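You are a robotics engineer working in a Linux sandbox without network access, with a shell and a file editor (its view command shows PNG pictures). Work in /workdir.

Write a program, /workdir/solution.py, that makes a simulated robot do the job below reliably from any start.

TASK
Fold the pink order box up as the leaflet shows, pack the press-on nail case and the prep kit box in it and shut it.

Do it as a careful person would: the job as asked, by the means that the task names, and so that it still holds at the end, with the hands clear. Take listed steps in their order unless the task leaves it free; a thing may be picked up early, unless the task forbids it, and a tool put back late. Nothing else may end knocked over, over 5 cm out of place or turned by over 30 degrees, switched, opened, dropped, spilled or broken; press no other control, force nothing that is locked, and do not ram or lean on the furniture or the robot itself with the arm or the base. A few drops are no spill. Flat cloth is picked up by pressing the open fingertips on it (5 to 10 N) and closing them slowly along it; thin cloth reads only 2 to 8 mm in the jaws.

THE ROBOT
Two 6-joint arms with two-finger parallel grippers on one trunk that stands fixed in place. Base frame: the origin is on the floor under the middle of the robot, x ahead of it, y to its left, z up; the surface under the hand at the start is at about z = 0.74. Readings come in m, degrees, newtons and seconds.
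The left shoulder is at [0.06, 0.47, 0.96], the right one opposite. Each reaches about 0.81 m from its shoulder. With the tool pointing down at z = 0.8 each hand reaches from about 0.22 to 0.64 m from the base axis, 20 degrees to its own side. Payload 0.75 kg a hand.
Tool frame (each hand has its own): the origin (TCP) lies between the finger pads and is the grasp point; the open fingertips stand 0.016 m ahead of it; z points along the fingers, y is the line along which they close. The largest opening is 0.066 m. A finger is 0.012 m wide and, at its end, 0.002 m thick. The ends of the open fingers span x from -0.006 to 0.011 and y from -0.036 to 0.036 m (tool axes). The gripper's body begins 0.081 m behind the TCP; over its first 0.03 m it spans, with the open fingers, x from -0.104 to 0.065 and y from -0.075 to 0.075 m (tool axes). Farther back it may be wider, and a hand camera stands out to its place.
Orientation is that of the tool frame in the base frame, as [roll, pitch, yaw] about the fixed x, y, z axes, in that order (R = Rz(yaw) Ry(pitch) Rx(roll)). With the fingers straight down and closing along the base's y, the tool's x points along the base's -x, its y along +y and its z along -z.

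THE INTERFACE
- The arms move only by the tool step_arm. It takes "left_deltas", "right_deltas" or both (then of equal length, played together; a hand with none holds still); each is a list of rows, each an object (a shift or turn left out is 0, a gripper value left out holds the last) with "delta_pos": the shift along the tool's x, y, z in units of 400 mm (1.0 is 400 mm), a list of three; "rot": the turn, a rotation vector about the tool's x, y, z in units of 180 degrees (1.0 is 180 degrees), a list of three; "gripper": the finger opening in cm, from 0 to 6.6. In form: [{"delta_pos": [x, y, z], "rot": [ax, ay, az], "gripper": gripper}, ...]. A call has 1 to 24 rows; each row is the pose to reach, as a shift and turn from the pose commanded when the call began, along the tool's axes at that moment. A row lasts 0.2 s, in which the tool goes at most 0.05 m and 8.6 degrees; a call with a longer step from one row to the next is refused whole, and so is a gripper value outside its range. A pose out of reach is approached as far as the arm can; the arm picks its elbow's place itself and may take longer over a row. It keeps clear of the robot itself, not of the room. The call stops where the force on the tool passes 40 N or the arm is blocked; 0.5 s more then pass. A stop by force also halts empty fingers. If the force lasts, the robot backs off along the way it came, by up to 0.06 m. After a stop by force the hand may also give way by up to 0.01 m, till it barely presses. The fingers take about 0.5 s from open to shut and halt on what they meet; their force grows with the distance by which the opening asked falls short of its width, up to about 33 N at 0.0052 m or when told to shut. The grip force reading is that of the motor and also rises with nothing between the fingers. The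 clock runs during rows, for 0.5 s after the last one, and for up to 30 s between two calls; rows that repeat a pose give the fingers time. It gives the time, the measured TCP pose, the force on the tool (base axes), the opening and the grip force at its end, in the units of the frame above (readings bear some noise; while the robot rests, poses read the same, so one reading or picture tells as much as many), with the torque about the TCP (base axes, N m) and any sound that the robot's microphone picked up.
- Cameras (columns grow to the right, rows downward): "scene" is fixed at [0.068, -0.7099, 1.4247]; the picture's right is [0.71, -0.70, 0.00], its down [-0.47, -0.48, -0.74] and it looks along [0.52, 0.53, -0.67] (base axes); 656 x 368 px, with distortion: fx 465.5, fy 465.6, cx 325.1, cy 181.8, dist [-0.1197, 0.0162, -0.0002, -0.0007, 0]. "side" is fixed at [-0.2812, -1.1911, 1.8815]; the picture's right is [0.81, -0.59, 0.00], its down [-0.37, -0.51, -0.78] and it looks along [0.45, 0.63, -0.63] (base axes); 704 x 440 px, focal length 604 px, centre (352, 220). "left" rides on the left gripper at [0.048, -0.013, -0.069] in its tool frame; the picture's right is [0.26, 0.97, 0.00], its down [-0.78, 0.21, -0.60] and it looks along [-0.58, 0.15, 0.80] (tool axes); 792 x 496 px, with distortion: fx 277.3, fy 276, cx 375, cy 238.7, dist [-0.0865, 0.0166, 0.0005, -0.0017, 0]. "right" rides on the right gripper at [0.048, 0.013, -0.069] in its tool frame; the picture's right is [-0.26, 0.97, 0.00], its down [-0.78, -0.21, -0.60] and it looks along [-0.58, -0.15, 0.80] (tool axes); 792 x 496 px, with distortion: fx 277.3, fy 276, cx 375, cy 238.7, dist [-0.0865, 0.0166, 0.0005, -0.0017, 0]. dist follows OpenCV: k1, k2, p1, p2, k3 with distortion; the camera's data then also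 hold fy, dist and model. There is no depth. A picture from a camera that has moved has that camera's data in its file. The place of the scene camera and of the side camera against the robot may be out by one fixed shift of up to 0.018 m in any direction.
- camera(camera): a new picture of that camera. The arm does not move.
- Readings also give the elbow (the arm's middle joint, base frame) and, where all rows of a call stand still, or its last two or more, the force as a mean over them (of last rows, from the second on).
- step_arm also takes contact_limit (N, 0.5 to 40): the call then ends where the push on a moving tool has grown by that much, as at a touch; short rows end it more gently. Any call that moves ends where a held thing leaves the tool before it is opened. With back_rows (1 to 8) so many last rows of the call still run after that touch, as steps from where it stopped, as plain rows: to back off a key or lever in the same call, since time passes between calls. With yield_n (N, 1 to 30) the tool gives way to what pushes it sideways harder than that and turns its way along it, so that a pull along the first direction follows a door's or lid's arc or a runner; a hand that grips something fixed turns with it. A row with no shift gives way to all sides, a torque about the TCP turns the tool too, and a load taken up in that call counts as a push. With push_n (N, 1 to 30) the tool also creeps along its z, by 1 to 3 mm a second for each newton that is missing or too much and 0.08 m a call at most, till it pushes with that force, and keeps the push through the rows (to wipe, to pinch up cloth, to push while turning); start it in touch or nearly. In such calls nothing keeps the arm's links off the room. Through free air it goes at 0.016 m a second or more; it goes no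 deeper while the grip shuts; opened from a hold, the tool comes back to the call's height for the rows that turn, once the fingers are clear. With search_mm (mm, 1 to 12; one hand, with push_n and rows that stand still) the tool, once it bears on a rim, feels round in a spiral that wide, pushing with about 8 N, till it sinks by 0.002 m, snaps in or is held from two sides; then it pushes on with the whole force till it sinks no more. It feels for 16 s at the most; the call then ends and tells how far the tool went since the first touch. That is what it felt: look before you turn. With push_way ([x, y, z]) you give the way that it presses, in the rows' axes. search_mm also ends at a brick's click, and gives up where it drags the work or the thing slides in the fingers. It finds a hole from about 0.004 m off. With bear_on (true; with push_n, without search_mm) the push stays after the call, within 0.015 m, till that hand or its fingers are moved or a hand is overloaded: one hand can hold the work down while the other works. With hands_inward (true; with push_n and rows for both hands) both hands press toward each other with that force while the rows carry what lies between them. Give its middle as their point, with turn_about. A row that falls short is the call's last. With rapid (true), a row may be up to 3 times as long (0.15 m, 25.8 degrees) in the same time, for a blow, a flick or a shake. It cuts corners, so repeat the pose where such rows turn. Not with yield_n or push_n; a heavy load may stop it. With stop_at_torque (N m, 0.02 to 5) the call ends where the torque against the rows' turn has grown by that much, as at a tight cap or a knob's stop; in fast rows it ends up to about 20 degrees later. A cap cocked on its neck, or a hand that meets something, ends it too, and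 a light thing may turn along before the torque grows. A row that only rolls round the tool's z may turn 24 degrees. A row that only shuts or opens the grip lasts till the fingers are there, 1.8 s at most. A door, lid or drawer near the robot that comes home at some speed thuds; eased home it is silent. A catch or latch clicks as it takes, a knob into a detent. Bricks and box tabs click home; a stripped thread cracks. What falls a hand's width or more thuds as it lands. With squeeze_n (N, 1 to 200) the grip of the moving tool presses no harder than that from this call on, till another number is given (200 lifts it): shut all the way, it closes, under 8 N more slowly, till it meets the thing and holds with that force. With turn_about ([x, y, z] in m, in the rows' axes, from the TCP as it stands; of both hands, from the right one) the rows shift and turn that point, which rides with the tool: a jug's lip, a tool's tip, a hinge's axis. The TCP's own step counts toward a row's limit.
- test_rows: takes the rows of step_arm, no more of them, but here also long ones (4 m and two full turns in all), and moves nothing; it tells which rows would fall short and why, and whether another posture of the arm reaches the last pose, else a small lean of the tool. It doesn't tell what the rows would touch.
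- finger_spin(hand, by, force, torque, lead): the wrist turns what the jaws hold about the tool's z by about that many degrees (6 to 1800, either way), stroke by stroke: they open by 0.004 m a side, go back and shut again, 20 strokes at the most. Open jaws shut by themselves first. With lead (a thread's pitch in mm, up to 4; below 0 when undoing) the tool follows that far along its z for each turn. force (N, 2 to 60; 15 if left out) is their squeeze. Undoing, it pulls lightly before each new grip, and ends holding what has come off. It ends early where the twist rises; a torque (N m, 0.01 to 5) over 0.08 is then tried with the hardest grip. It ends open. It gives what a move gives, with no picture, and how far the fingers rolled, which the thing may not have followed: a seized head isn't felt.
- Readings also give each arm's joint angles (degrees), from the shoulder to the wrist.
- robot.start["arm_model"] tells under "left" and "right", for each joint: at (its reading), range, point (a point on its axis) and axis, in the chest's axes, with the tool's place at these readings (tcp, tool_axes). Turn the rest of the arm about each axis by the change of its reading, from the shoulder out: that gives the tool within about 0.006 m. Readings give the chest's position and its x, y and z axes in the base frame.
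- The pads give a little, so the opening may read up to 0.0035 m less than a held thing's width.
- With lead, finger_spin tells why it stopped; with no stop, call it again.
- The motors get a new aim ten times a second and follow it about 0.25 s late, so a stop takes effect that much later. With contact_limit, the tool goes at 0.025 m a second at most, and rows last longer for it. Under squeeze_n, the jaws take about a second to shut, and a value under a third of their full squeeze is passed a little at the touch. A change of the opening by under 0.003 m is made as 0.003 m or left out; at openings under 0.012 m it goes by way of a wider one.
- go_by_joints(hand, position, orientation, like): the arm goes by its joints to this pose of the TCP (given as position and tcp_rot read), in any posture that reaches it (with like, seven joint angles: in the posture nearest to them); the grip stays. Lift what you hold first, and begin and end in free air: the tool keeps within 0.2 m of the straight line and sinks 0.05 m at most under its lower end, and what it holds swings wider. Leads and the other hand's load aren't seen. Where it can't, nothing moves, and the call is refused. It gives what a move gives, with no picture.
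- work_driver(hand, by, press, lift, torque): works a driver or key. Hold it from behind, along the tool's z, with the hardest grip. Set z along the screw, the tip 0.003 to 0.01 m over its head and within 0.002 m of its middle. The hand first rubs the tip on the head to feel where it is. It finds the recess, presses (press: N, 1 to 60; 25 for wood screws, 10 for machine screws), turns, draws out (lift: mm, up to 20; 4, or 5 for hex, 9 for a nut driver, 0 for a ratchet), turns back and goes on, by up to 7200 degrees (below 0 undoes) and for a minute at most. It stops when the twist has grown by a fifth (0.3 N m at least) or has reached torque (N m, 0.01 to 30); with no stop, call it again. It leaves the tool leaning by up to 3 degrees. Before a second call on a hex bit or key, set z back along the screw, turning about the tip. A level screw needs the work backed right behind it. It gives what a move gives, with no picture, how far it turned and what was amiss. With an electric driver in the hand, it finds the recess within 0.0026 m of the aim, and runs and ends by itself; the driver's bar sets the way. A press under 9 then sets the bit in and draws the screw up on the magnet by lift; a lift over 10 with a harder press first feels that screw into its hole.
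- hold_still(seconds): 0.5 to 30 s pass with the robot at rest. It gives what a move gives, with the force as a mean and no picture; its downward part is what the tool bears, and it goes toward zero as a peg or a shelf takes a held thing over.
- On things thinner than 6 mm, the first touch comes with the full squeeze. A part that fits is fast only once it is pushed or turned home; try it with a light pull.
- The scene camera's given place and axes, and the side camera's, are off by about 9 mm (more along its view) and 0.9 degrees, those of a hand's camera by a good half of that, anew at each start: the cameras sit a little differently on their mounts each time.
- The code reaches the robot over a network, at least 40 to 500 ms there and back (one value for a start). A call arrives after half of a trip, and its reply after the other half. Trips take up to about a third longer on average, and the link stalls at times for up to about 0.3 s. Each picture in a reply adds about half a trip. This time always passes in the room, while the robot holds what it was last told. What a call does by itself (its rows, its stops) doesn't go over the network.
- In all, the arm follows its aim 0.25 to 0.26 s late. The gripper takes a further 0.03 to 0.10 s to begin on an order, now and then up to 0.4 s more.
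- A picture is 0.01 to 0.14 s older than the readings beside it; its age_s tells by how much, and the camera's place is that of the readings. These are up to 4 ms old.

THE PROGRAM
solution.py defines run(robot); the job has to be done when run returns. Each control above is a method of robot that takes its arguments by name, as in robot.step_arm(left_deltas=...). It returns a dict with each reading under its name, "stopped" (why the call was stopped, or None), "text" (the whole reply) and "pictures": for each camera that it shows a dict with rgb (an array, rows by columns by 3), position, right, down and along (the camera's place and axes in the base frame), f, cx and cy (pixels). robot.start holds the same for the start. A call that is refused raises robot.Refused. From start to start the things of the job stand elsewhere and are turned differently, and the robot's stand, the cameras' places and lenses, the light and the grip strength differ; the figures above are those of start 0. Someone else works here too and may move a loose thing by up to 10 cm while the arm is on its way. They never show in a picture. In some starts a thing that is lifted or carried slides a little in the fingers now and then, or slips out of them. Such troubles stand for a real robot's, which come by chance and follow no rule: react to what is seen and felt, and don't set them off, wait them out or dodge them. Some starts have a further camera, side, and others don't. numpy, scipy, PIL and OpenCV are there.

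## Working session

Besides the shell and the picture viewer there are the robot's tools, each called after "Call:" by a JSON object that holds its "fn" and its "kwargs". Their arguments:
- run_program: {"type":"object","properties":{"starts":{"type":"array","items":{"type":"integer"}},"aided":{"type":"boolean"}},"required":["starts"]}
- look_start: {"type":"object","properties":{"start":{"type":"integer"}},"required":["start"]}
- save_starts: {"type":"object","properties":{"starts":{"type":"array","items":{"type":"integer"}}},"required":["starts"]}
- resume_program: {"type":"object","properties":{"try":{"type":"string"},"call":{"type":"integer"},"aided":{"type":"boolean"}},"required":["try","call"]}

Start 0 reads:
time_s: 0.0
left_position: [0.3492, 0.0557, 0.9688]
left_tcp_rot: [179.3, -0.5, 179.9]
left_contact_force: [0.3, 0.8, 0.2]
left_ft_torque: [-0.06, -0.02, 0.0]
left_gripper_width: 0.0659
left_grasp_force: 0.1
left_joint angles: [55.1, 31.8, 0.0, 61.2, 0.1, 88.0, 54.9]
left_elbow: [0.1791, 0.2991, 1.184]
right_position: [0.326, -0.2622, 1.0565]
right_tcp_rot: [-179.7, -0.5, 179.9]
right_contact_force: [-0.1, -0.2, -0.6]
right_ft_torque: [0.0, 0.01, 0.01]
right_gripper_width: 0.0659
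right_grasp_force: 0.1
right_joint angles: [38.0, -3.8, 0.0, 95.1, 0.1, 89.2, 38.0]
right_elbow: [0.0911, -0.446, 1.2629]
chest position: [0.0, -0.0, 0.9601]
chest axes: [[1.0, -0.0002, 0.0], [0.0002, 1.0, 0.0], [0.0, 0.0, 1.0]]
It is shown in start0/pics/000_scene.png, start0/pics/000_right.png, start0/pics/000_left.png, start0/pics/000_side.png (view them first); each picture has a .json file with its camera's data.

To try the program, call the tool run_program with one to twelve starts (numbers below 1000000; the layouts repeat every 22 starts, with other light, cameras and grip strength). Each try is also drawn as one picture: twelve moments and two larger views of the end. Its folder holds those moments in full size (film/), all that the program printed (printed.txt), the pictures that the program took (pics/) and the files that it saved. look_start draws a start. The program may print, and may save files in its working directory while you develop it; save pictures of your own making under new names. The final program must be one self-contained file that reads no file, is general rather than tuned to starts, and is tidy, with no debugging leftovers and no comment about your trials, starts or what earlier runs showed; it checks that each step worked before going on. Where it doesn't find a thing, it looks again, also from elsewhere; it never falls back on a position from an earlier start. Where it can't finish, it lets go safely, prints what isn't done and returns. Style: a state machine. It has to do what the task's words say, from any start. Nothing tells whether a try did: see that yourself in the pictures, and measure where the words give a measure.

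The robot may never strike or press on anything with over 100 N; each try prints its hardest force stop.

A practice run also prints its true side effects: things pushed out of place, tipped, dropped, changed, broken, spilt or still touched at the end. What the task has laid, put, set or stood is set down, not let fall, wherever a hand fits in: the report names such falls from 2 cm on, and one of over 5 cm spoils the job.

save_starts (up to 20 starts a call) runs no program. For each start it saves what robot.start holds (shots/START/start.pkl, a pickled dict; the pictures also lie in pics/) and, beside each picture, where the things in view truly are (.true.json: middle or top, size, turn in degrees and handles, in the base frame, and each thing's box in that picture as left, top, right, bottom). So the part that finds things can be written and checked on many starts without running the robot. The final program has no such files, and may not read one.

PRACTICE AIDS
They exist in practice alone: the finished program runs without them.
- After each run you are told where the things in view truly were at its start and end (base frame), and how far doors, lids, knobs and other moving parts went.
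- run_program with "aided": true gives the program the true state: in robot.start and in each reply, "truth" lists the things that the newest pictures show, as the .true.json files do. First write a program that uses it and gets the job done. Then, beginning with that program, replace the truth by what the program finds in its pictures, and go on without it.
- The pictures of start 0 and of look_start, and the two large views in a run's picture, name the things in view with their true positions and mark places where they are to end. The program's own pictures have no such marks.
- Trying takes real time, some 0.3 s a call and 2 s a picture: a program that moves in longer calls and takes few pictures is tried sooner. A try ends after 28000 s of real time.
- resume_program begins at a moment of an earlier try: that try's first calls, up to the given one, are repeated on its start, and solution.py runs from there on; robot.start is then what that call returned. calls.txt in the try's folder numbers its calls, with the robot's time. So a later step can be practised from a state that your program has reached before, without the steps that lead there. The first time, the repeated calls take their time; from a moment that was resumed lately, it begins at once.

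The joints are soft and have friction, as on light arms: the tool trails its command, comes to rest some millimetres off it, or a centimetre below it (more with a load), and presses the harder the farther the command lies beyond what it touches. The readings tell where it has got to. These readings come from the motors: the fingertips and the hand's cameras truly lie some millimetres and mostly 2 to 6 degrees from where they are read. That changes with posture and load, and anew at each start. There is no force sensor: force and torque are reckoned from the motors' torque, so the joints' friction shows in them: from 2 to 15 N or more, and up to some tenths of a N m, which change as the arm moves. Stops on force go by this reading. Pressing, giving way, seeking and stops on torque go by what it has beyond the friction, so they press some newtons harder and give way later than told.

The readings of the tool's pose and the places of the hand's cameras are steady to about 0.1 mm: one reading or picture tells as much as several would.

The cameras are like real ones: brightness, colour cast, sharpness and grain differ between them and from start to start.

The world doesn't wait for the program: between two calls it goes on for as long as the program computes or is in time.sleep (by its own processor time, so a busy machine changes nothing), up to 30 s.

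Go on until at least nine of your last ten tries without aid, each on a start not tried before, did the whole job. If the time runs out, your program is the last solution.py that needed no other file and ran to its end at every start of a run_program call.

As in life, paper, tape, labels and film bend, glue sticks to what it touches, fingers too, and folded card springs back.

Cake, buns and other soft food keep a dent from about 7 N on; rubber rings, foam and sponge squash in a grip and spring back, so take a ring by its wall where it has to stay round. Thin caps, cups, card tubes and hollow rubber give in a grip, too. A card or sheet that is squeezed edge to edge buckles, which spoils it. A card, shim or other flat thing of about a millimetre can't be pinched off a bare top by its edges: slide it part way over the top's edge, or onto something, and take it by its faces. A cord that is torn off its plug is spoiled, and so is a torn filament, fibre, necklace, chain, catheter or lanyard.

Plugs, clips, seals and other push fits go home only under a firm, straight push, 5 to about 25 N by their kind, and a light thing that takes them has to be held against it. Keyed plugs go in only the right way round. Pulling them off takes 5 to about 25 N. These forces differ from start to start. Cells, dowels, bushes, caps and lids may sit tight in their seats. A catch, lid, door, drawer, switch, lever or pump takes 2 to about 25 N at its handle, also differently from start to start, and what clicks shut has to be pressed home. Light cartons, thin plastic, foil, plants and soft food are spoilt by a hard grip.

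```bash
cd /workdir; ls -laR . | head -50; cat start0/pics/*.json; nproc; python3 --version
```

```text
.:
total 16
drwxr-xr-x  4 agent agent 4096 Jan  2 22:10 .
drwxr-xr-x 22 root  root  4096 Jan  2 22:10 ..
drwxr-xr-x  2 agent agent 4096 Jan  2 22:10 pics
drwxr-xr-x  3 agent agent 4096 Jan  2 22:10 start0

./pics:
total 8
drwxr-xr-x 2 agent agent 4096 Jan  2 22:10 .
drwxr-xr-x 4 agent agent 4096 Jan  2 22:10 ..

./start0:
total 12
drwxr-xr-x 3 agent agent 4096 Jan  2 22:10 .
drwxr-xr-x 4 agent agent 4096 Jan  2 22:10 ..
drwxr-xr-x 2 agent agent 4096 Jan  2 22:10 pics

./start0/pics:
total 2036
drwxr-xr-x 2 agent agent   4096 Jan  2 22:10 .
drwxr-xr-x 3 agent agent   4096 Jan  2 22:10 ..
-rw-r--r-- 1 agent agent    275 Jan  1  1970 000_left.json
-rw-r--r-- 1 agent agent 594963 Jan  1  1970 000_left.png
-rw-r--r-- 1 agent agent    280 Jan  1  1970 000_right.json
-rw-r--r-- 1 agent agent 539928 Jan  1  1970 000_right.png
-rw-r--r-- 1 agent agent    276 Jan  1  1970 000_scene.json
-rw-r--r-- 1 agent agent 339835 Jan  1  1970 000_scene.png
-rw-r--r-- 1 agent agent    197 Jan  1  1970 000_side.json
-rw-r--r-- 1 agent agent 580450 Jan  1  1970 000_side.png
{"position": [0.3018, 0.0437, 1.038], "right": [-0.2528, 0.9674, 0.0139], "down": [0.7828, 0.1961, 0.5906], "along": [0.5686, 0.1602, -0.8069], "f": 277.3, "cx": 375.0, "cy": 238.7, "fy": 276.0, "dist": [-0.0865, 0.0166, 0.0005, -0.0017, 0], "model": "radial", "age_s": 0.03}{"position": [0.2774, -0.2487, 1.1259], "right": [0.2588, 0.9659, -0.0077], "down": [0.7809, -0.2045, 0.5902], "along": [0.5686, -0.1588, -0.8072], "f": 277.3, "cx": 375.0, "cy": 238.7, "fy": 276.0, "dist": [-0.0865, 0.0166, 0.0005, -0.0017, 0], "model": "radial", "age_s": 0.038}{"position": [0.068, -0.7099, 1.4247], "right": [0.7117, -0.7025, 0.0], "down":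 [-0.469, -0.4751, -0.7445], "along": [0.523, 0.5298, -0.6677], "f": 465.5, "cx": 325.1, "cy": 181.8, "fy": 465.6, "dist": [-0.1197, 0.0162, -0.0002, -0.0007, 0], "model": "radial", "age_s": 0.073}{"position": [-0.2812, -1.1911, 1.8815], "right": [0.811, -0.5851, 0.0], "down": [-0.3686, -0.5109, -0.7766], "along": [0.4544, 0.6298, -0.63], "f": 604.4, "cx": 352.0, "cy": 220.0, "age_s": 0.076}2
Python 3.13.15
```

View /workdir/start0/pics/000_scene.png

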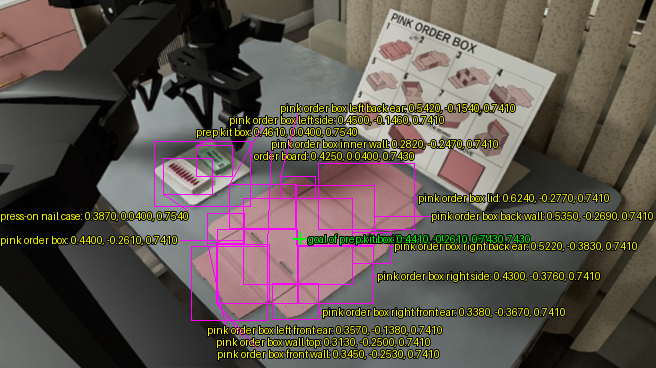

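View /workdir/start0/pics/000_right.png

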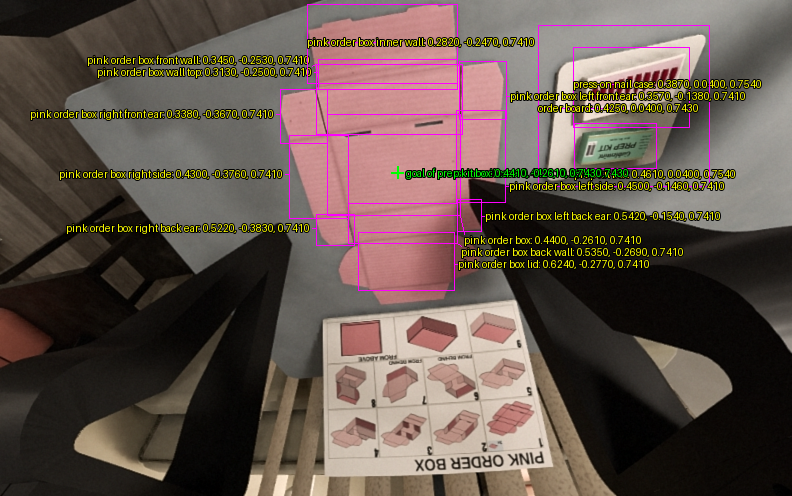

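View /workdir/start0/pics/000_left.png

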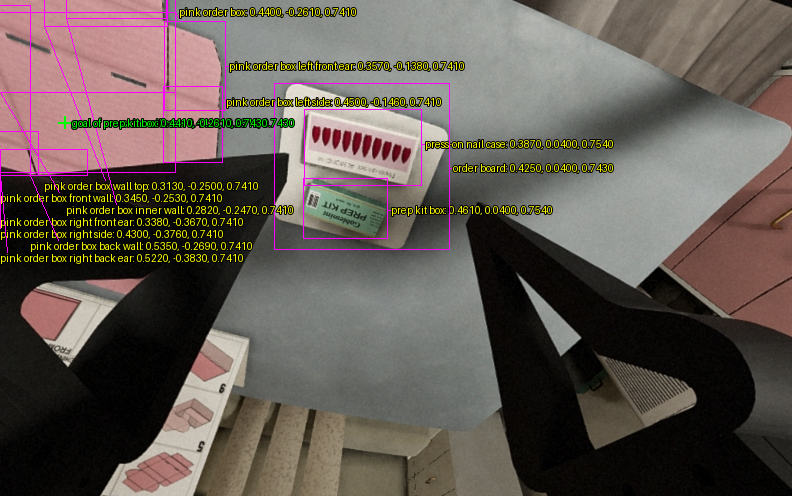

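View /workdir/start0/pics/000_side.png

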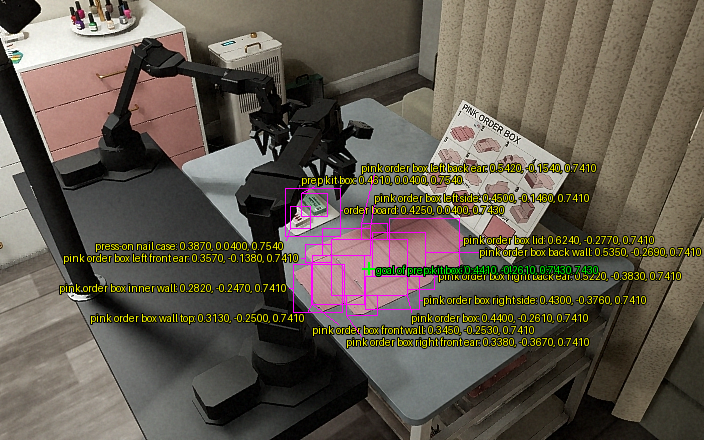

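Call:
{"fn": "save_starts", "kwargs": {"starts": [0,1,2,3,4,5,6,7,8,9,10,11,12,13,14,15,16,17,18,19]}}

```text
shots/0: start.pkl, pics/000_scene.true.json, pics/000_right.true.json, pics/000_left.true.json, pics/000_side.true.json
shots/1: start.pkl, pics/000_scene.true.json, pics/000_right.true.json, pics/000_left.true.json, pics/000_side.true.json
shots/2: start.pkl, pics/000_scene.true.json, pics/000_right.true.json, pics/000_left.true.json, pics/000_side.true.json
shots/3: start.pkl, pics/000_scene.true.json, pics/000_right.true.json, pics/000_left.true.json, pics/000_side.true.json
shots/4: start.pkl, pics/000_scene.true.json, pics/000_right.true.json, pics/000_left.true.json, pics/000_side.true.json
shots/5: start.pkl, pics/000_scene.true.json, pics/000_right.true.json, pics/000_left.true.json, pics/000_side.true.json
shots/6: start.pkl, pics/000_scene.true.json, pics/000_right.true.json, pics/000_left.true.json, pics/000_side.true.json
shots/7: start.pkl, pics/000_scene.true.json, pics/000_right.true.json, pics/000_left.true.json, pics/000_side.true.json
shots/8: start.pkl, pics/000_scene.true.json, pics/000_right.true.json, pics/000_left.true.json, pics/000_side.true.json
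shots/9: start.pkl, pics/000_scene.true.json, pics/000_right.true.json, pics/000_left.true.json, pics/000_side.true.json
shots/10: start.pkl, pics/000_scene.true.json, pics/000_right.true.json, pics/000_left.true.json, pics/000_side.true.json
shots/11: start.pkl, pics/000_scene.true.json, pics/000_right.true.json, pics/000_left.true.json, pics/000_side.true.json
shots/12: start.pkl, pics/000_scene.true.json, pics/000_right.true.json, pics/000_left.true.json, pics/000_side.true.json
shots/13: start.pkl, pics/000_scene.true.json, pics/000_right.true.json, pics/000_left.true.json, pics/000_side.true.json
shots/14: start.pkl, pics/000_scene.true.json, pics/000_right.true.json, pics/000_left.true.json, pics/000_side.true.json
shots/15: start.pkl, pics/000_scene.true.json, pics/000_right.true.json, pics/000_left.true.json, pics/000_side.true.json
shots/16: start.pkl, pics/000_scene.true.json, pics/000_right.true.json, pics/000_left.true.json, pics/000_side.true.json
shots/17: start.pkl, pics/000_scene.true.json, pics/000_right.true.json, pics/000_left.true.json, pics/000_side.true.json
shots/18: start.pkl, pics/000_scene.true.json, pics/000_right.true.json, pics/000_left.true.json, pics/000_side.true.json
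shots/19: start.pkl, pics/000_scene.true.json, pics/000_right.true.json, pics/000_left.true.json, pics/000_side.true.json
```

Call:
{"fn": "save_starts", "kwargs": {"starts": [20,21]}}

```text
shots/20: start.pkl, pics/000_scene.true.json, pics/000_right.true.json, pics/000_left.true.json, pics/000_side.true.json
shots/21: start.pkl, pics/000_scene.true.json, pics/000_right.true.json, pics/000_left.true.json, pics/000_side.true.json
```

```bash
cd /workdir; ls shots/0 shots/0/pics; python3 -c "
import json,pickle
d=json.load(open('shots/0/pics/000_right.true.json'))
print(json.dumps(d,indent=None)[:6000])
s=pickle.load(open('shots/0/start.pkl','rb'))
for k,v in s.items():
    if k=='pictures': 
        for c,p in v.items(): print(c,{a:(b.shape if hasattr(b,'shape') and a=='rgb' else b) for a,b in p.items()})
    else: print(k,v)
"
```

```text
shots/0:
pics
start.pkl

shots/0/pics:
000_left.json
000_left.png
000_left.true.json
000_right.json
000_right.png
000_right.true.json
000_scene.json
000_scene.png
000_scene.true.json
000_side.json
000_side.png
000_side.true.json
{"time_s": 0.0, "things": [{"name": "pink order box", "centre": [0.44, -0.261, 0.741], "size": [0.173, 0.133, 0.003], "yaw": -95.0, "tilt": 0, "foot_top_z": [0.74, 0.743], "box": [327, 114, 460, 215]}, {"name": "press-on nail case", "centre": [0.387, 0.04, 0.754], "size": [0.112, 0.052, 0.015], "yaw": -87.0, "tilt": 0, "foot_top_z": [0.746, 0.761], "box": [573, 47, 689, 127]}, {"name": "pink order box inside", "top": [0.441, -0.261, 0.743], "size": [0.146, 0.096], "yaw": -95.0}, {"name": "prep kit box", "centre": [0.461, 0.04, 0.754], "size": [0.09, 0.042, 0.016], "yaw": -95.0, "tilt": 0, "foot_top_z": [0.746, 0.761], "box": [574, 123, 656, 168]}, {"name": "order board", "centre": [0.425, 0.04, 0.743], "size":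 [0.17, 0.16, 0.006], "yaw": -90.0, "tilt": 0, "foot_top_z": [0.74, 0.746], "box": [538, 25, 709, 186]}, {"name": "pink order box left front ear", "centre": [0.357, -0.138, 0.741], "handles": [[0.334, -0.148, 0.741]], "moves": "turns", "axis": [0.09, 1.0, 0.0], "pivot": [0.387, -0.14, 0.741], "now": -0.0, "shut_open": [90.0, 0.0], "box": [459, 61, 506, 119]}, {"name": "pink order box wall top", "centre": [0.313, -0.25, 0.741], "moves": "turns", "axis": [0.09, 1.0, 0.0], "pivot": [0.317, -0.25, 0.741], "now": -0.0, "shut_open": [90.0, 0.0], "box": [318, 59, 457, 89]}, {"name": "pink order box front wall", "centre": [0.345, -0.253, 0.741], "moves": "turns", "axis": [0.09, 1.0, 0.0], "pivot": [0.373, -0.255, 0.741], "now": -0.0, "shut_open": [90.0, 0.0], "box": [316, 64, 462, 134]}, {"name": "pink order box inner wall", "centre": [0.282, -0.247, 0.741], "handles": [[0.262, -0.245, 0.741]], "moves": "turns", "axis": [0.09, 1.0, 0.0], "pivot": [0.31, -0.25, 0.741], "now": -0.0, "shut_open": [90.0, 0.0], "box": [307, 4, 457, 83]}, {"name": "pink order box left side", "centre": [0.45, -0.146, 0.741], "moves": "turns", "axis": [1.0, -0.09, 0.0], "pivot": [0.447, -0.175, 0.741], "now": -0.0, "shut_open": [90.0, 0.0], "box": [456, 110, 505, 202]}, {"name": "pink order box right front ear", "centre": [0.338, -0.367, 0.741], "handles": [[0.316, -0.361, 0.741]], "moves": "turns", "axis": [0.09, 1.0, 0.0], "pivot": [0.367, -0.371, 0.741], "now": -0.0, "shut_open": [90.0, 0.0], "box": [280, 89, 327, 143]}, {"name": "pink order box right side", "centre": [0.43, -0.376, 0.741], "moves": "turns", "axis": [-1.0, 0.09, 0.0], "pivot": [0.432, -0.347, 0.741], "now": -0.0, "shut_open": [90.0, 0.0], "box": [289, 135, 348, 218]}, {"name": "pink order box left back ear", "centre": [0.542, -0.154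, 0.741], "handles": [[0.563, -0.167, 0.741]], "moves": "turns", "axis": [-0.09, -1.0, 0.0], "pivot": [0.513, -0.151, 0.741], "now": 0.0, "shut_open": [90.0, 0.0], "box": [457, 199, 481, 231]}, {"name": "pink order box back wall", "centre": [0.535, -0.269, 0.741], "moves": "turns", "axis": [-0.09, -1.0, 0.0], "pivot": [0.506, -0.267, 0.741], "now": -0.0, "shut_open": [90.0, 0.0], "box": [348, 203, 457, 243]}, {"name": "pink order box right back ear", "centre": [0.522, -0.383, 0.741], "handles": [[0.545, -0.381, 0.741]], "moves": "turns", "axis": [-0.09, -1.0, 0.0], "pivot": [0.493, -0.382, 0.741], "now": 0.0, "shut_open": [90.0, 0.0], "box": [316, 214, 354, 245]}, {"name": "pink order box lid", "centre": [0.624, -0.277, 0.741], "moves": "turns", "axis": [-0.09, -1.0, 0.0], "pivot": [0.563, -0.271, 0.741], "now": -0.0, "shut_open": [90.0, 0.0], "box": [358, 232, 454, 290]}]}
stopped None
text time_s: 0.0
left_position: [0.3492, 0.0557, 0.9688]
left_tcp_rot: [179.3, -0.5, 179.9]
left_contact_force: [0.3, 0.8, 0.2]
left_ft_torque: [-0.06, -0.02, 0.0]
left_gripper_width: 0.0659
left_grasp_force: 0.1
left_joint angles: [55.1, 31.8, 0.0, 61.2, 0.1, 88.0, 54.9]
left_elbow: [0.1791, 0.2991, 1.184]
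right_position: [0.326, -0.2622, 1.0565]
right_tcp_rot: [-179.7, -0.5, 179.9]
right_contact_force: [-0.1, -0.2, -0.6]
right_ft_torque: [0.0, 0.01, 0.01]
right_gripper_width: 0.0659
right_grasp_force: 0.1
right_joint angles: [38.0, -3.8, 0.0, 95.1, 0.1, 89.2, 38.0]
right_elbow: [0.0911, -0.446, 1.2629]
chest position: [0.0, -0.0, 0.9601]
chest axes: [[1.0, -0.0002, 0.0], [0.0002, 1.0, 0.0], [0.0, 0.0, 1.0]]
time_s 0.0
left_position [0.3492, 0.0557, 0.9688]
left_tcp_rot [179.3, -0.5, 179.9]
left_contact_force [0.3, 0.8, 0.2]
left_ft_torque [-0.06, -0.02, 0.0]
left_gripper_width 0.0659
left_grasp_force 0.1
left_joint angles [55.1, 31.8, 0.0, 61.2, 0.1, 88.0, 54.9]
left_elbow [0.1791, 0.2991, 1.184]
right_position [0.326, -0.2622, 1.0565]
right_tcp_rot [-179.7, -0.5, 179.9]
right_contact_force [-0.1, -0.2, -0.6]
right_ft_torque [0.0, 0.01, 0.01]
right_gripper_width 0.0659
right_grasp_force 0.1
right_joint angles [38.0, -3.8, 0.0, 95.1, 0.1, 89.2, 38.0]
right_elbow [0.0911, -0.446, 1.2629]
chest position [0.0, -0.0, 0.9601]
chest axes [[1.0, -0.0002, 0.0], [0.0002, 1.0, 0.0], [0.0, 0.0, 1.0]]
scene {'position': array([ 0.068 , -0.7099,  1.4247]), 'right': array([ 0.7117, -0.7025,  0.    ]), 'down': array([-0.469 , -0.4751, -0.7445]), 'along': array([ 0.523 ,  0.5298, -0.6677]), 'f': 465.5, 'cx': 325.1, 'cy': 181.8, 'fy': 465.6, 'dist': array([-0.1197,  0.0162, -0.0002, -0.0007,  0.    ]), 'model': 'radial', 'age_s': 0.073, 'rgb': (368, 656, 3)}
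right {'position': array([ 0.2774, -0.2487,  1.1259]), 'right': array([ 0.2588,  0.9659, -0.0077]), 'down': array([ 0.7809, -0.2045,  0.5902]), 'along': array([ 0.5686, -0.1588, -0.8072]), 'f': 277.3, 'cx': 375.0, 'cy': 238.7, 'fy': 276.0, 'dist': array([-0.0865,  0.0166,  0.0005, -0.0017,  0.    ]), 'model': 'radial', 'age_s': 0.038, 'rgb': (496, 792, 3)}
left {'position': array([0.3018, 0.0437, 1.038 ]), 'right': array([-0.2528,  0.9674,  0.0139]), 'down': array([0.7828, 0.1961, 0.5906]), 'along': array([ 0.5686,  0.1602, -0.8069]), 'f': 277.3, 'cx': 375.0, 'cy': 238.7, 'fy': 276.0, 'dist': array([-0.0865,  0.0166,  0.0005, -0.0017,  0.    ]), 'model': 'radial', 'age_s': 0.03, 'rgb': (496, 792, 3)}
side {'position': array([-0.2812, -1.1911,  1.8815]), 'right': array([ 0.811 , -0.5851,  0.    ]), 'down': array([-0.3686, -0.5109, -0.7766]), 'along': array([ 0.4544,  0.6298, -0.63  ]), 'f': 604.4, 'cx': 352.0, 'cy': 220.0, 'age_s': 0.076, 'rgb': (440, 704, 3)}
arm_model {'left': {'at': [55.06, 31.75, 0.0, 61.15, 0.1, 87.96, 54.92], 'range': [[-175.0, 175.0], [-104.0, 70.0], [0.0, 0.0], [2.0, 178.0], [-175.0, 175.0], [-105.0, 126.0], [-175.0, 175.0]], 'point': [[0.06, 0.47, -0.048], [0.06, 0.47, 0.0], [0.06, 0.47, 0.0], [0.1794, 0.2991, 0.2238], [0.2938, 0.1353, 0.2136], [0.351, 0.0534, 0.2086], [0.3499, 0.0546, 0.1038]], 'axis': [[0.0, 0.0, -1.0], [0.8198, 0.5727, 0.0], [0.0, 0.0, 0.0], [0.8198, 0.5727, 0.0], [-0.5719, 0.8187, 0.0507], [0.8197, 0.5727, -0.0017], [0.0101, -0.0114, 0.9999]], 'slides': [False, False, False, False, False, False, False], 'tcp': [0.349, 0.0557, 0.0088], 'tool_axes': [[-1.0, 0.0016, 0.0093], [0.0017, 0.9999, 0.0114], [-0.0093, 0.0114, -0.9999]]}, 'right': {'at': [37.96, -3.78, 0.0, 95.13, 0.08, 89.24, 38.01], 'range': [[-175.0, 175.0], [-104.0,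 70.0], [0.0, 0.0], [2.0, 178.0], [-175.0, 175.0], [-105.0, 126.0], [-175.0, 175.0]], 'point': [[0.06, -0.47, -0.0481], [0.06, -0.47, 0.0], [0.06, -0.47, 0.0], [0.0913, -0.4456, 0.3033], [0.2489, -0.3226, 0.2986], [0.3277, -0.2611, 0.2962], [0.3268, -0.2617, 0.1915]], 'axis': [[0.0, 0.0, 1.0], [-0.6152, 0.7884, 0.0], [0.0, 0.0, 0.0], [-0.6152, 0.7884, 0.0], [0.7882, 0.615, -0.0236], [-0.6151, 0.7884, 0.0014], [-0.0089, -0.0052, -0.9999]], 'slides': [False, False, False, False, False, False, False], 'tcp': [0.326, -0.2621, 0.0965], 'tool_axes': [[-1.0, 0.0017, 0.0081], [0.0016, 1.0, -0.0052], [-0.0081, -0.0052, -1.0]]}}
```

```bash
cd /workdir; python3 -c "
import json,pickle
from PIL import Image
for i in range(22):
    th={}
    import glob
    for f in glob.glob(f'shots/{i}/pics/*.true.json'):
        for t in json.load(open(f))['things']: th[t['name']]=t
    s=pickle.load(open(f'shots/{i}/start.pkl','rb'))
    print(i,[ (n[:9],th[n]['centre'],th[n]['size'],th[n]['yaw']) for n in ['pink order box','press-on nail case','prep kit box','order board'] if n in th], s['left_position'],s['right_position'], s['chest position'], 'side' in s)
s=pickle.load(open('shots/0/start.pkl','rb'))
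Image.fromarray(s['right']['rgb']).crop((300,280,570,490)).rotate(180).resize((1350,1050),Image.LANCZOS).save('v.png')
Image.fromarray(s['scene']['rgb']).crop((340,0,570,210)).resize((1150,1050),Image.LANCZOS).save('v2.png')
"
```

```text
0 [('pink orde', [0.44, -0.261, 0.741], [0.173, 0.133, 0.003], -95.0), ('press-on ', [0.387, 0.04, 0.754], [0.112, 0.052, 0.015], -87.0), ('prep kit ', [0.461, 0.04, 0.754], [0.09, 0.042, 0.016], -95.0), ('order boa', [0.425, 0.04, 0.743], [0.17, 0.16, 0.006], -90.0)] [0.3492, 0.0557, 0.9688] [0.326, -0.2622, 1.0565] [0.0, -0.0, 0.9601] False
1 [('pink orde', [0.36, -0.262, 0.741], [0.173, 0.133, 0.003], -93.0), ('press-on ', [0.287, 0.04, 0.754], [0.112, 0.052, 0.015], -87.0), ('prep kit ', [0.361, 0.04, 0.754], [0.09, 0.042, 0.016], -95.0), ('order boa', [0.325, 0.04, 0.743], [0.17, 0.16, 0.006], -90.0)] [0.3471, 0.068, 0.9687] [0.4429, -0.3965, 1.0658] [0.0, 0.0, 0.9599] False
2 [('pink orde', [0.389, -0.212, 0.741], [0.173, 0.133, 0.003], -97.0), ('press-on ', [0.337, 0.09, 0.754], [0.112, 0.052, 0.015], -87.0), ('prep kit ', [0.411, 0.09, 0.754], [0.09, 0.042, 0.016], -95.0)] [0.2886, 0.0332, 1.0553] [0.4038, -0.2586, 0.9738] [0.0, 0.0, 0.96] False
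3 [('pink orde', [0.338, -0.107, 0.741], [0.173, 0.133, 0.003], -92.0), ('press-on ', [0.287, 0.19, 0.754], [0.112, 0.052, 0.015], -87.0), ('prep kit ', [0.361, 0.19, 0.754], [0.09, 0.042, 0.016], -95.0), ('order boa', [0.325, 0.19, 0.743], [0.17, 0.16, 0.006], -90.0)] [0.3859, 0.1611, 0.9709] [0.3819, -0.1697, 0.9675] [-0.0, 0.0001, 0.96] False
4 [('pink orde', [0.35, -0.142, 0.741], [0.173, 0.133, 0.003], -89.0), ('press-on ', [0.287, 0.14, 0.754], [0.112, 0.052, 0.015], -87.0), ('prep kit ', [0.361, 0.14, 0.754], [0.09, 0.042, 0.016], -95.0), ('order boa', [0.325, 0.14, 0.743], [0.17, 0.16, 0.006], -90.0)] [0.384, 0.1664, 0.9758] [0.3186, -0.1546, 1.0429] [-0.0, 0.0, 0.96] False
5 [('pink orde', [0.335, -0.162, 0.741], [0.173, 0.133, 0.003], -85.0), ('press-on ', [0.287, 0.14, 0.754], [0.112, 0.052, 0.015], -87.0), ('prep kit ', [0.361, 0.14, 0.754], [0.09, 0.042, 0.016], -95.0), ('order boa', [0.325, 0.14, 0.743], [0.17, 0.16, 0.006], -90.0)] [0.2815, 0.0711, 1.0743] [0.349, -0.2302, 1.0313] [0.0002, -0.0001, 0.96] False
6 [('pink orde', [0.369, -0.259, 0.741], [0.173, 0.133, 0.003], -84.0), ('press-on ', [0.287, 0.04, 0.754], [0.112, 0.052, 0.015], -87.0), ('prep kit ', [0.361, 0.04, 0.754], [0.09, 0.042, 0.016], -95.0), ('order boa', [0.325, 0.04, 0.743], [0.17, 0.16, 0.006], -90.0)] [0.2892, 0.0183, 1.0366] [0.3614, -0.341, 1.0553] [-0.0, 0.0001, 0.96] False
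7 [('pink orde', [0.401, -0.261, 0.741], [0.173, 0.133, 0.003], -86.0), ('press-on ', [0.337, 0.04, 0.754], [0.112, 0.052, 0.015], -87.0), ('prep kit ', [0.411, 0.04, 0.754], [0.09, 0.042, 0.016], -95.0), ('order boa', [0.375, 0.04, 0.743], [0.17, 0.16, 0.006], -90.0)] [0.3541, 0.0042, 0.9792] [0.4451, -0.3795, 1.0029] [0.0001, -0.0001, 0.9599] False
8 [('pink orde', [0.37, -0.149, 0.741], [0.173, 0.133, 0.003], -89.0), ('press-on ', [0.287, 0.14, 0.754], [0.112, 0.052, 0.015], -87.0), ('prep kit ', [0.361, 0.14, 0.754], [0.09, 0.042, 0.016], -95.0), ('order boa', [0.325, 0.14, 0.743], [0.17, 0.16, 0.006], -90.0)] [0.2801, 0.0772, 1.0513] [0.3157, -0.1617, 1.0703] [0.0, 0.0001, 0.9599] False
9 [('pink orde', [0.357, -0.25, 0.741], [0.173, 0.133, 0.003], -95.0), ('press-on ', [0.287, 0.04, 0.754], [0.112, 0.052, 0.015], -87.0), ('prep kit ', [0.361, 0.04, 0.754], [0.09, 0.042, 0.016], -95.0), ('order boa', [0.325, 0.04, 0.743], [0.17, 0.16, 0.006], -90.0)] [0.2892, 0.0244, 1.0387] [0.4396, -0.378, 1.0717] [-0.0001, 0.0, 0.9599] False
10 [('pink orde', [0.344, -0.152, 0.741], [0.173, 0.133, 0.003], -89.0), ('press-on ', [0.287, 0.14, 0.754], [0.112, 0.052, 0.015], -87.0), ('prep kit ', [0.361, 0.14, 0.754], [0.09, 0.042, 0.016], -95.0), ('order boa', [0.325, 0.14, 0.743], [0.17, 0.16, 0.006], -90.0)] [0.3384, 0.1068, 1.0348] [0.3681, -0.1983, 0.9733] [0.0, 0.0, 0.96] False
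11 [('pink orde', [0.381, -0.145, 0.741], [0.173, 0.133, 0.003], -92.0), ('press-on ', [0.287, 0.14, 0.754], [0.112, 0.052, 0.015], -87.0), ('prep kit ', [0.361, 0.14, 0.754], [0.09, 0.042, 0.016], -95.0), ('order boa', [0.325, 0.14, 0.743], [0.17, 0.16, 0.006], -90.0)] [0.2683, 0.1112, 1.0737] [0.3544, -0.2207, 1.0037] [0.0, -0.0001, 0.9598] False
12 [('pink orde', [0.358, -0.155, 0.741], [0.173, 0.133, 0.003], -87.0), ('press-on ', [0.287, 0.14, 0.754], [0.112, 0.052, 0.015], -87.0), ('prep kit ', [0.361, 0.14, 0.754], [0.09, 0.042, 0.016], -95.0), ('order boa', [0.325, 0.14, 0.743], [0.17, 0.16, 0.006], -90.0)] [0.2735, 0.0959, 1.0647] [0.3638, -0.2059, 1.0116] [0.0001, -0.0, 0.9601] False
13 [('pink orde', [0.344, -0.156, 0.741], [0.173, 0.133, 0.003], -87.0), ('press-on ', [0.287, 0.14, 0.754], [0.112, 0.052, 0.015], -87.0), ('prep kit ', [0.361, 0.14, 0.754], [0.09, 0.042, 0.016], -95.0), ('order boa', [0.325, 0.14, 0.743], [0.17, 0.16, 0.006], -90.0)] [0.3299, 0.1285, 1.018] [0.4458, -0.2483, 0.9755] [-0.0001, 0.0001, 0.96] False
14 [('pink orde', [0.324, -0.212, 0.741], [0.173, 0.133, 0.003], -96.0), ('press-on ', [0.287, 0.09, 0.754], [0.112, 0.052, 0.015], -87.0), ('prep kit ', [0.361, 0.09, 0.754], [0.09, 0.042, 0.016], -95.0), ('order boa', [0.325, 0.09, 0.743], [0.17, 0.16, 0.006], -90.0)] [0.3379, 0.1068, 1.0343] [0.3467, -0.2347, 1.048] [0.0, -0.0, 0.96] False
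15 [('pink orde', [0.29, -0.211, 0.741], [0.173, 0.133, 0.003], -95.0), ('press-on ', [0.285, 0.096, 0.754], [0.112, 0.052, 0.015], -86.0), ('prep kit ', [0.359, 0.098, 0.754], [0.09, 0.042, 0.016], -94.0), ('order boa', [0.323, 0.097, 0.743], [0.17, 0.16, 0.006], -89.0)] [0.3503, 0.0529, 0.9977] [0.464, -0.3363, 1.0078] [-0.0, -0.0002, 0.96] False
16 [('pink orde', [0.321, -0.055, 0.741], [0.173, 0.133, 0.003], -88.0), ('press-on ', [0.287, 0.24, 0.754], [0.112, 0.052, 0.015], -87.0), ('prep kit ', [0.361, 0.24, 0.754], [0.09, 0.042, 0.016], -95.0)] [0.3058, 0.1786, 1.0663] [0.3431, -0.0872, 0.9855] [-0.0002, 0.0001, 0.9598] False
17 [('pink orde', [0.412, -0.2, 0.741], [0.173, 0.133, 0.003], -95.0), ('press-on ', [0.337, 0.09, 0.754], [0.112, 0.052, 0.015], -87.0), ('prep kit ', [0.411, 0.09, 0.754], [0.09, 0.042, 0.016], -95.0), ('order boa', [0.375, 0.09, 0.743], [0.17, 0.16, 0.006], -90.0)] [0.2869, 0.0446, 1.0517] [0.3885, -0.3308, 1.0343] [0.0002, 0.0001, 0.96] False
18 [('pink orde', [0.345, -0.159, 0.741], [0.173, 0.133, 0.003], -86.0), ('press-on ', [0.287, 0.14, 0.754], [0.112, 0.052, 0.015], -87.0), ('prep kit ', [0.361, 0.14, 0.754], [0.09, 0.042, 0.016], -95.0), ('order boa', [0.325, 0.14, 0.743], [0.17, 0.16, 0.006], -90.0)] [0.3419, 0.092, 0.9808] [0.3222, -0.1472, 1.0182] [-0.0, -0.0, 0.96] False
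19 [('pink orde', [0.343, -0.155, 0.741], [0.173, 0.133, 0.003], -86.0), ('press-on ', [0.287, 0.14, 0.754], [0.112, 0.052, 0.015], -87.0), ('prep kit ', [0.361, 0.14, 0.754], [0.09, 0.042, 0.016], -95.0)] [0.2734, 0.0983, 1.0673] [0.3708, -0.1927, 0.9862] [-0.0001, -0.0001, 0.9599] False
20 [('pink orde', [0.387, -0.202, 0.741], [0.173, 0.133, 0.003], -90.0), ('press-on ', [0.337, 0.09, 0.754], [0.112, 0.052, 0.015], -87.0), ('prep kit ', [0.411, 0.09, 0.754], [0.09, 0.042, 0.016], -95.0), ('order boa', [0.375, 0.09, 0.743], [0.17, 0.16, 0.006], -90.0)] [0.3459, 0.0741, 0.9691] [0.4121, -0.3336, 1.0551] [0.0001, -0.0001, 0.9599] False
21 [('pink orde', [0.353, -0.16, 0.741], [0.173, 0.133, 0.003], -98.0), ('press-on ', [0.287, 0.14, 0.754], [0.112, 0.052, 0.015], -87.0), ('prep kit ', [0.361, 0.14, 0.754], [0.09, 0.042, 0.016], -95.0), ('order boa', [0.325, 0.14, 0.743], [0.17, 0.16, 0.006], -90.0)] [0.3319, 0.123, 0.9959] [0.3882, -0.1548, 0.9717] [0.0001, 0.0001, 0.9599] FalseTraceback (most recent call last):
  File "<string>", line 12, in <module>
    Image.fromarray(s['right']['rgb']).crop((300,280,570,490)).rotate(180).resize((1350,1050),Image.LANCZOS).save('v.png')
                    ~^^^^^^^^^
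KeyError: 'right'
```

View /workdir/v.png

```text
The path /workdir/v.png does not exist. Please provide a valid path.
```

```bash
cd /workdir; python3 -c "
import json,pickle
from PIL import Image
s=pickle.load(open('shots/0/start.pkl','rb'))['pictures']
Image.fromarray(s['right']['rgb']).crop((300,280,570,490)).rotate(180).resize((1350,1050),Image.LANCZOS).save('v.png')
Image.fromarray(s['right']['rgb']).crop((240,0,540,320)).rotate(180).resize((1200,1280),Image.LANCZOS).save('v2.png')
"
```

```text
(no output)
```

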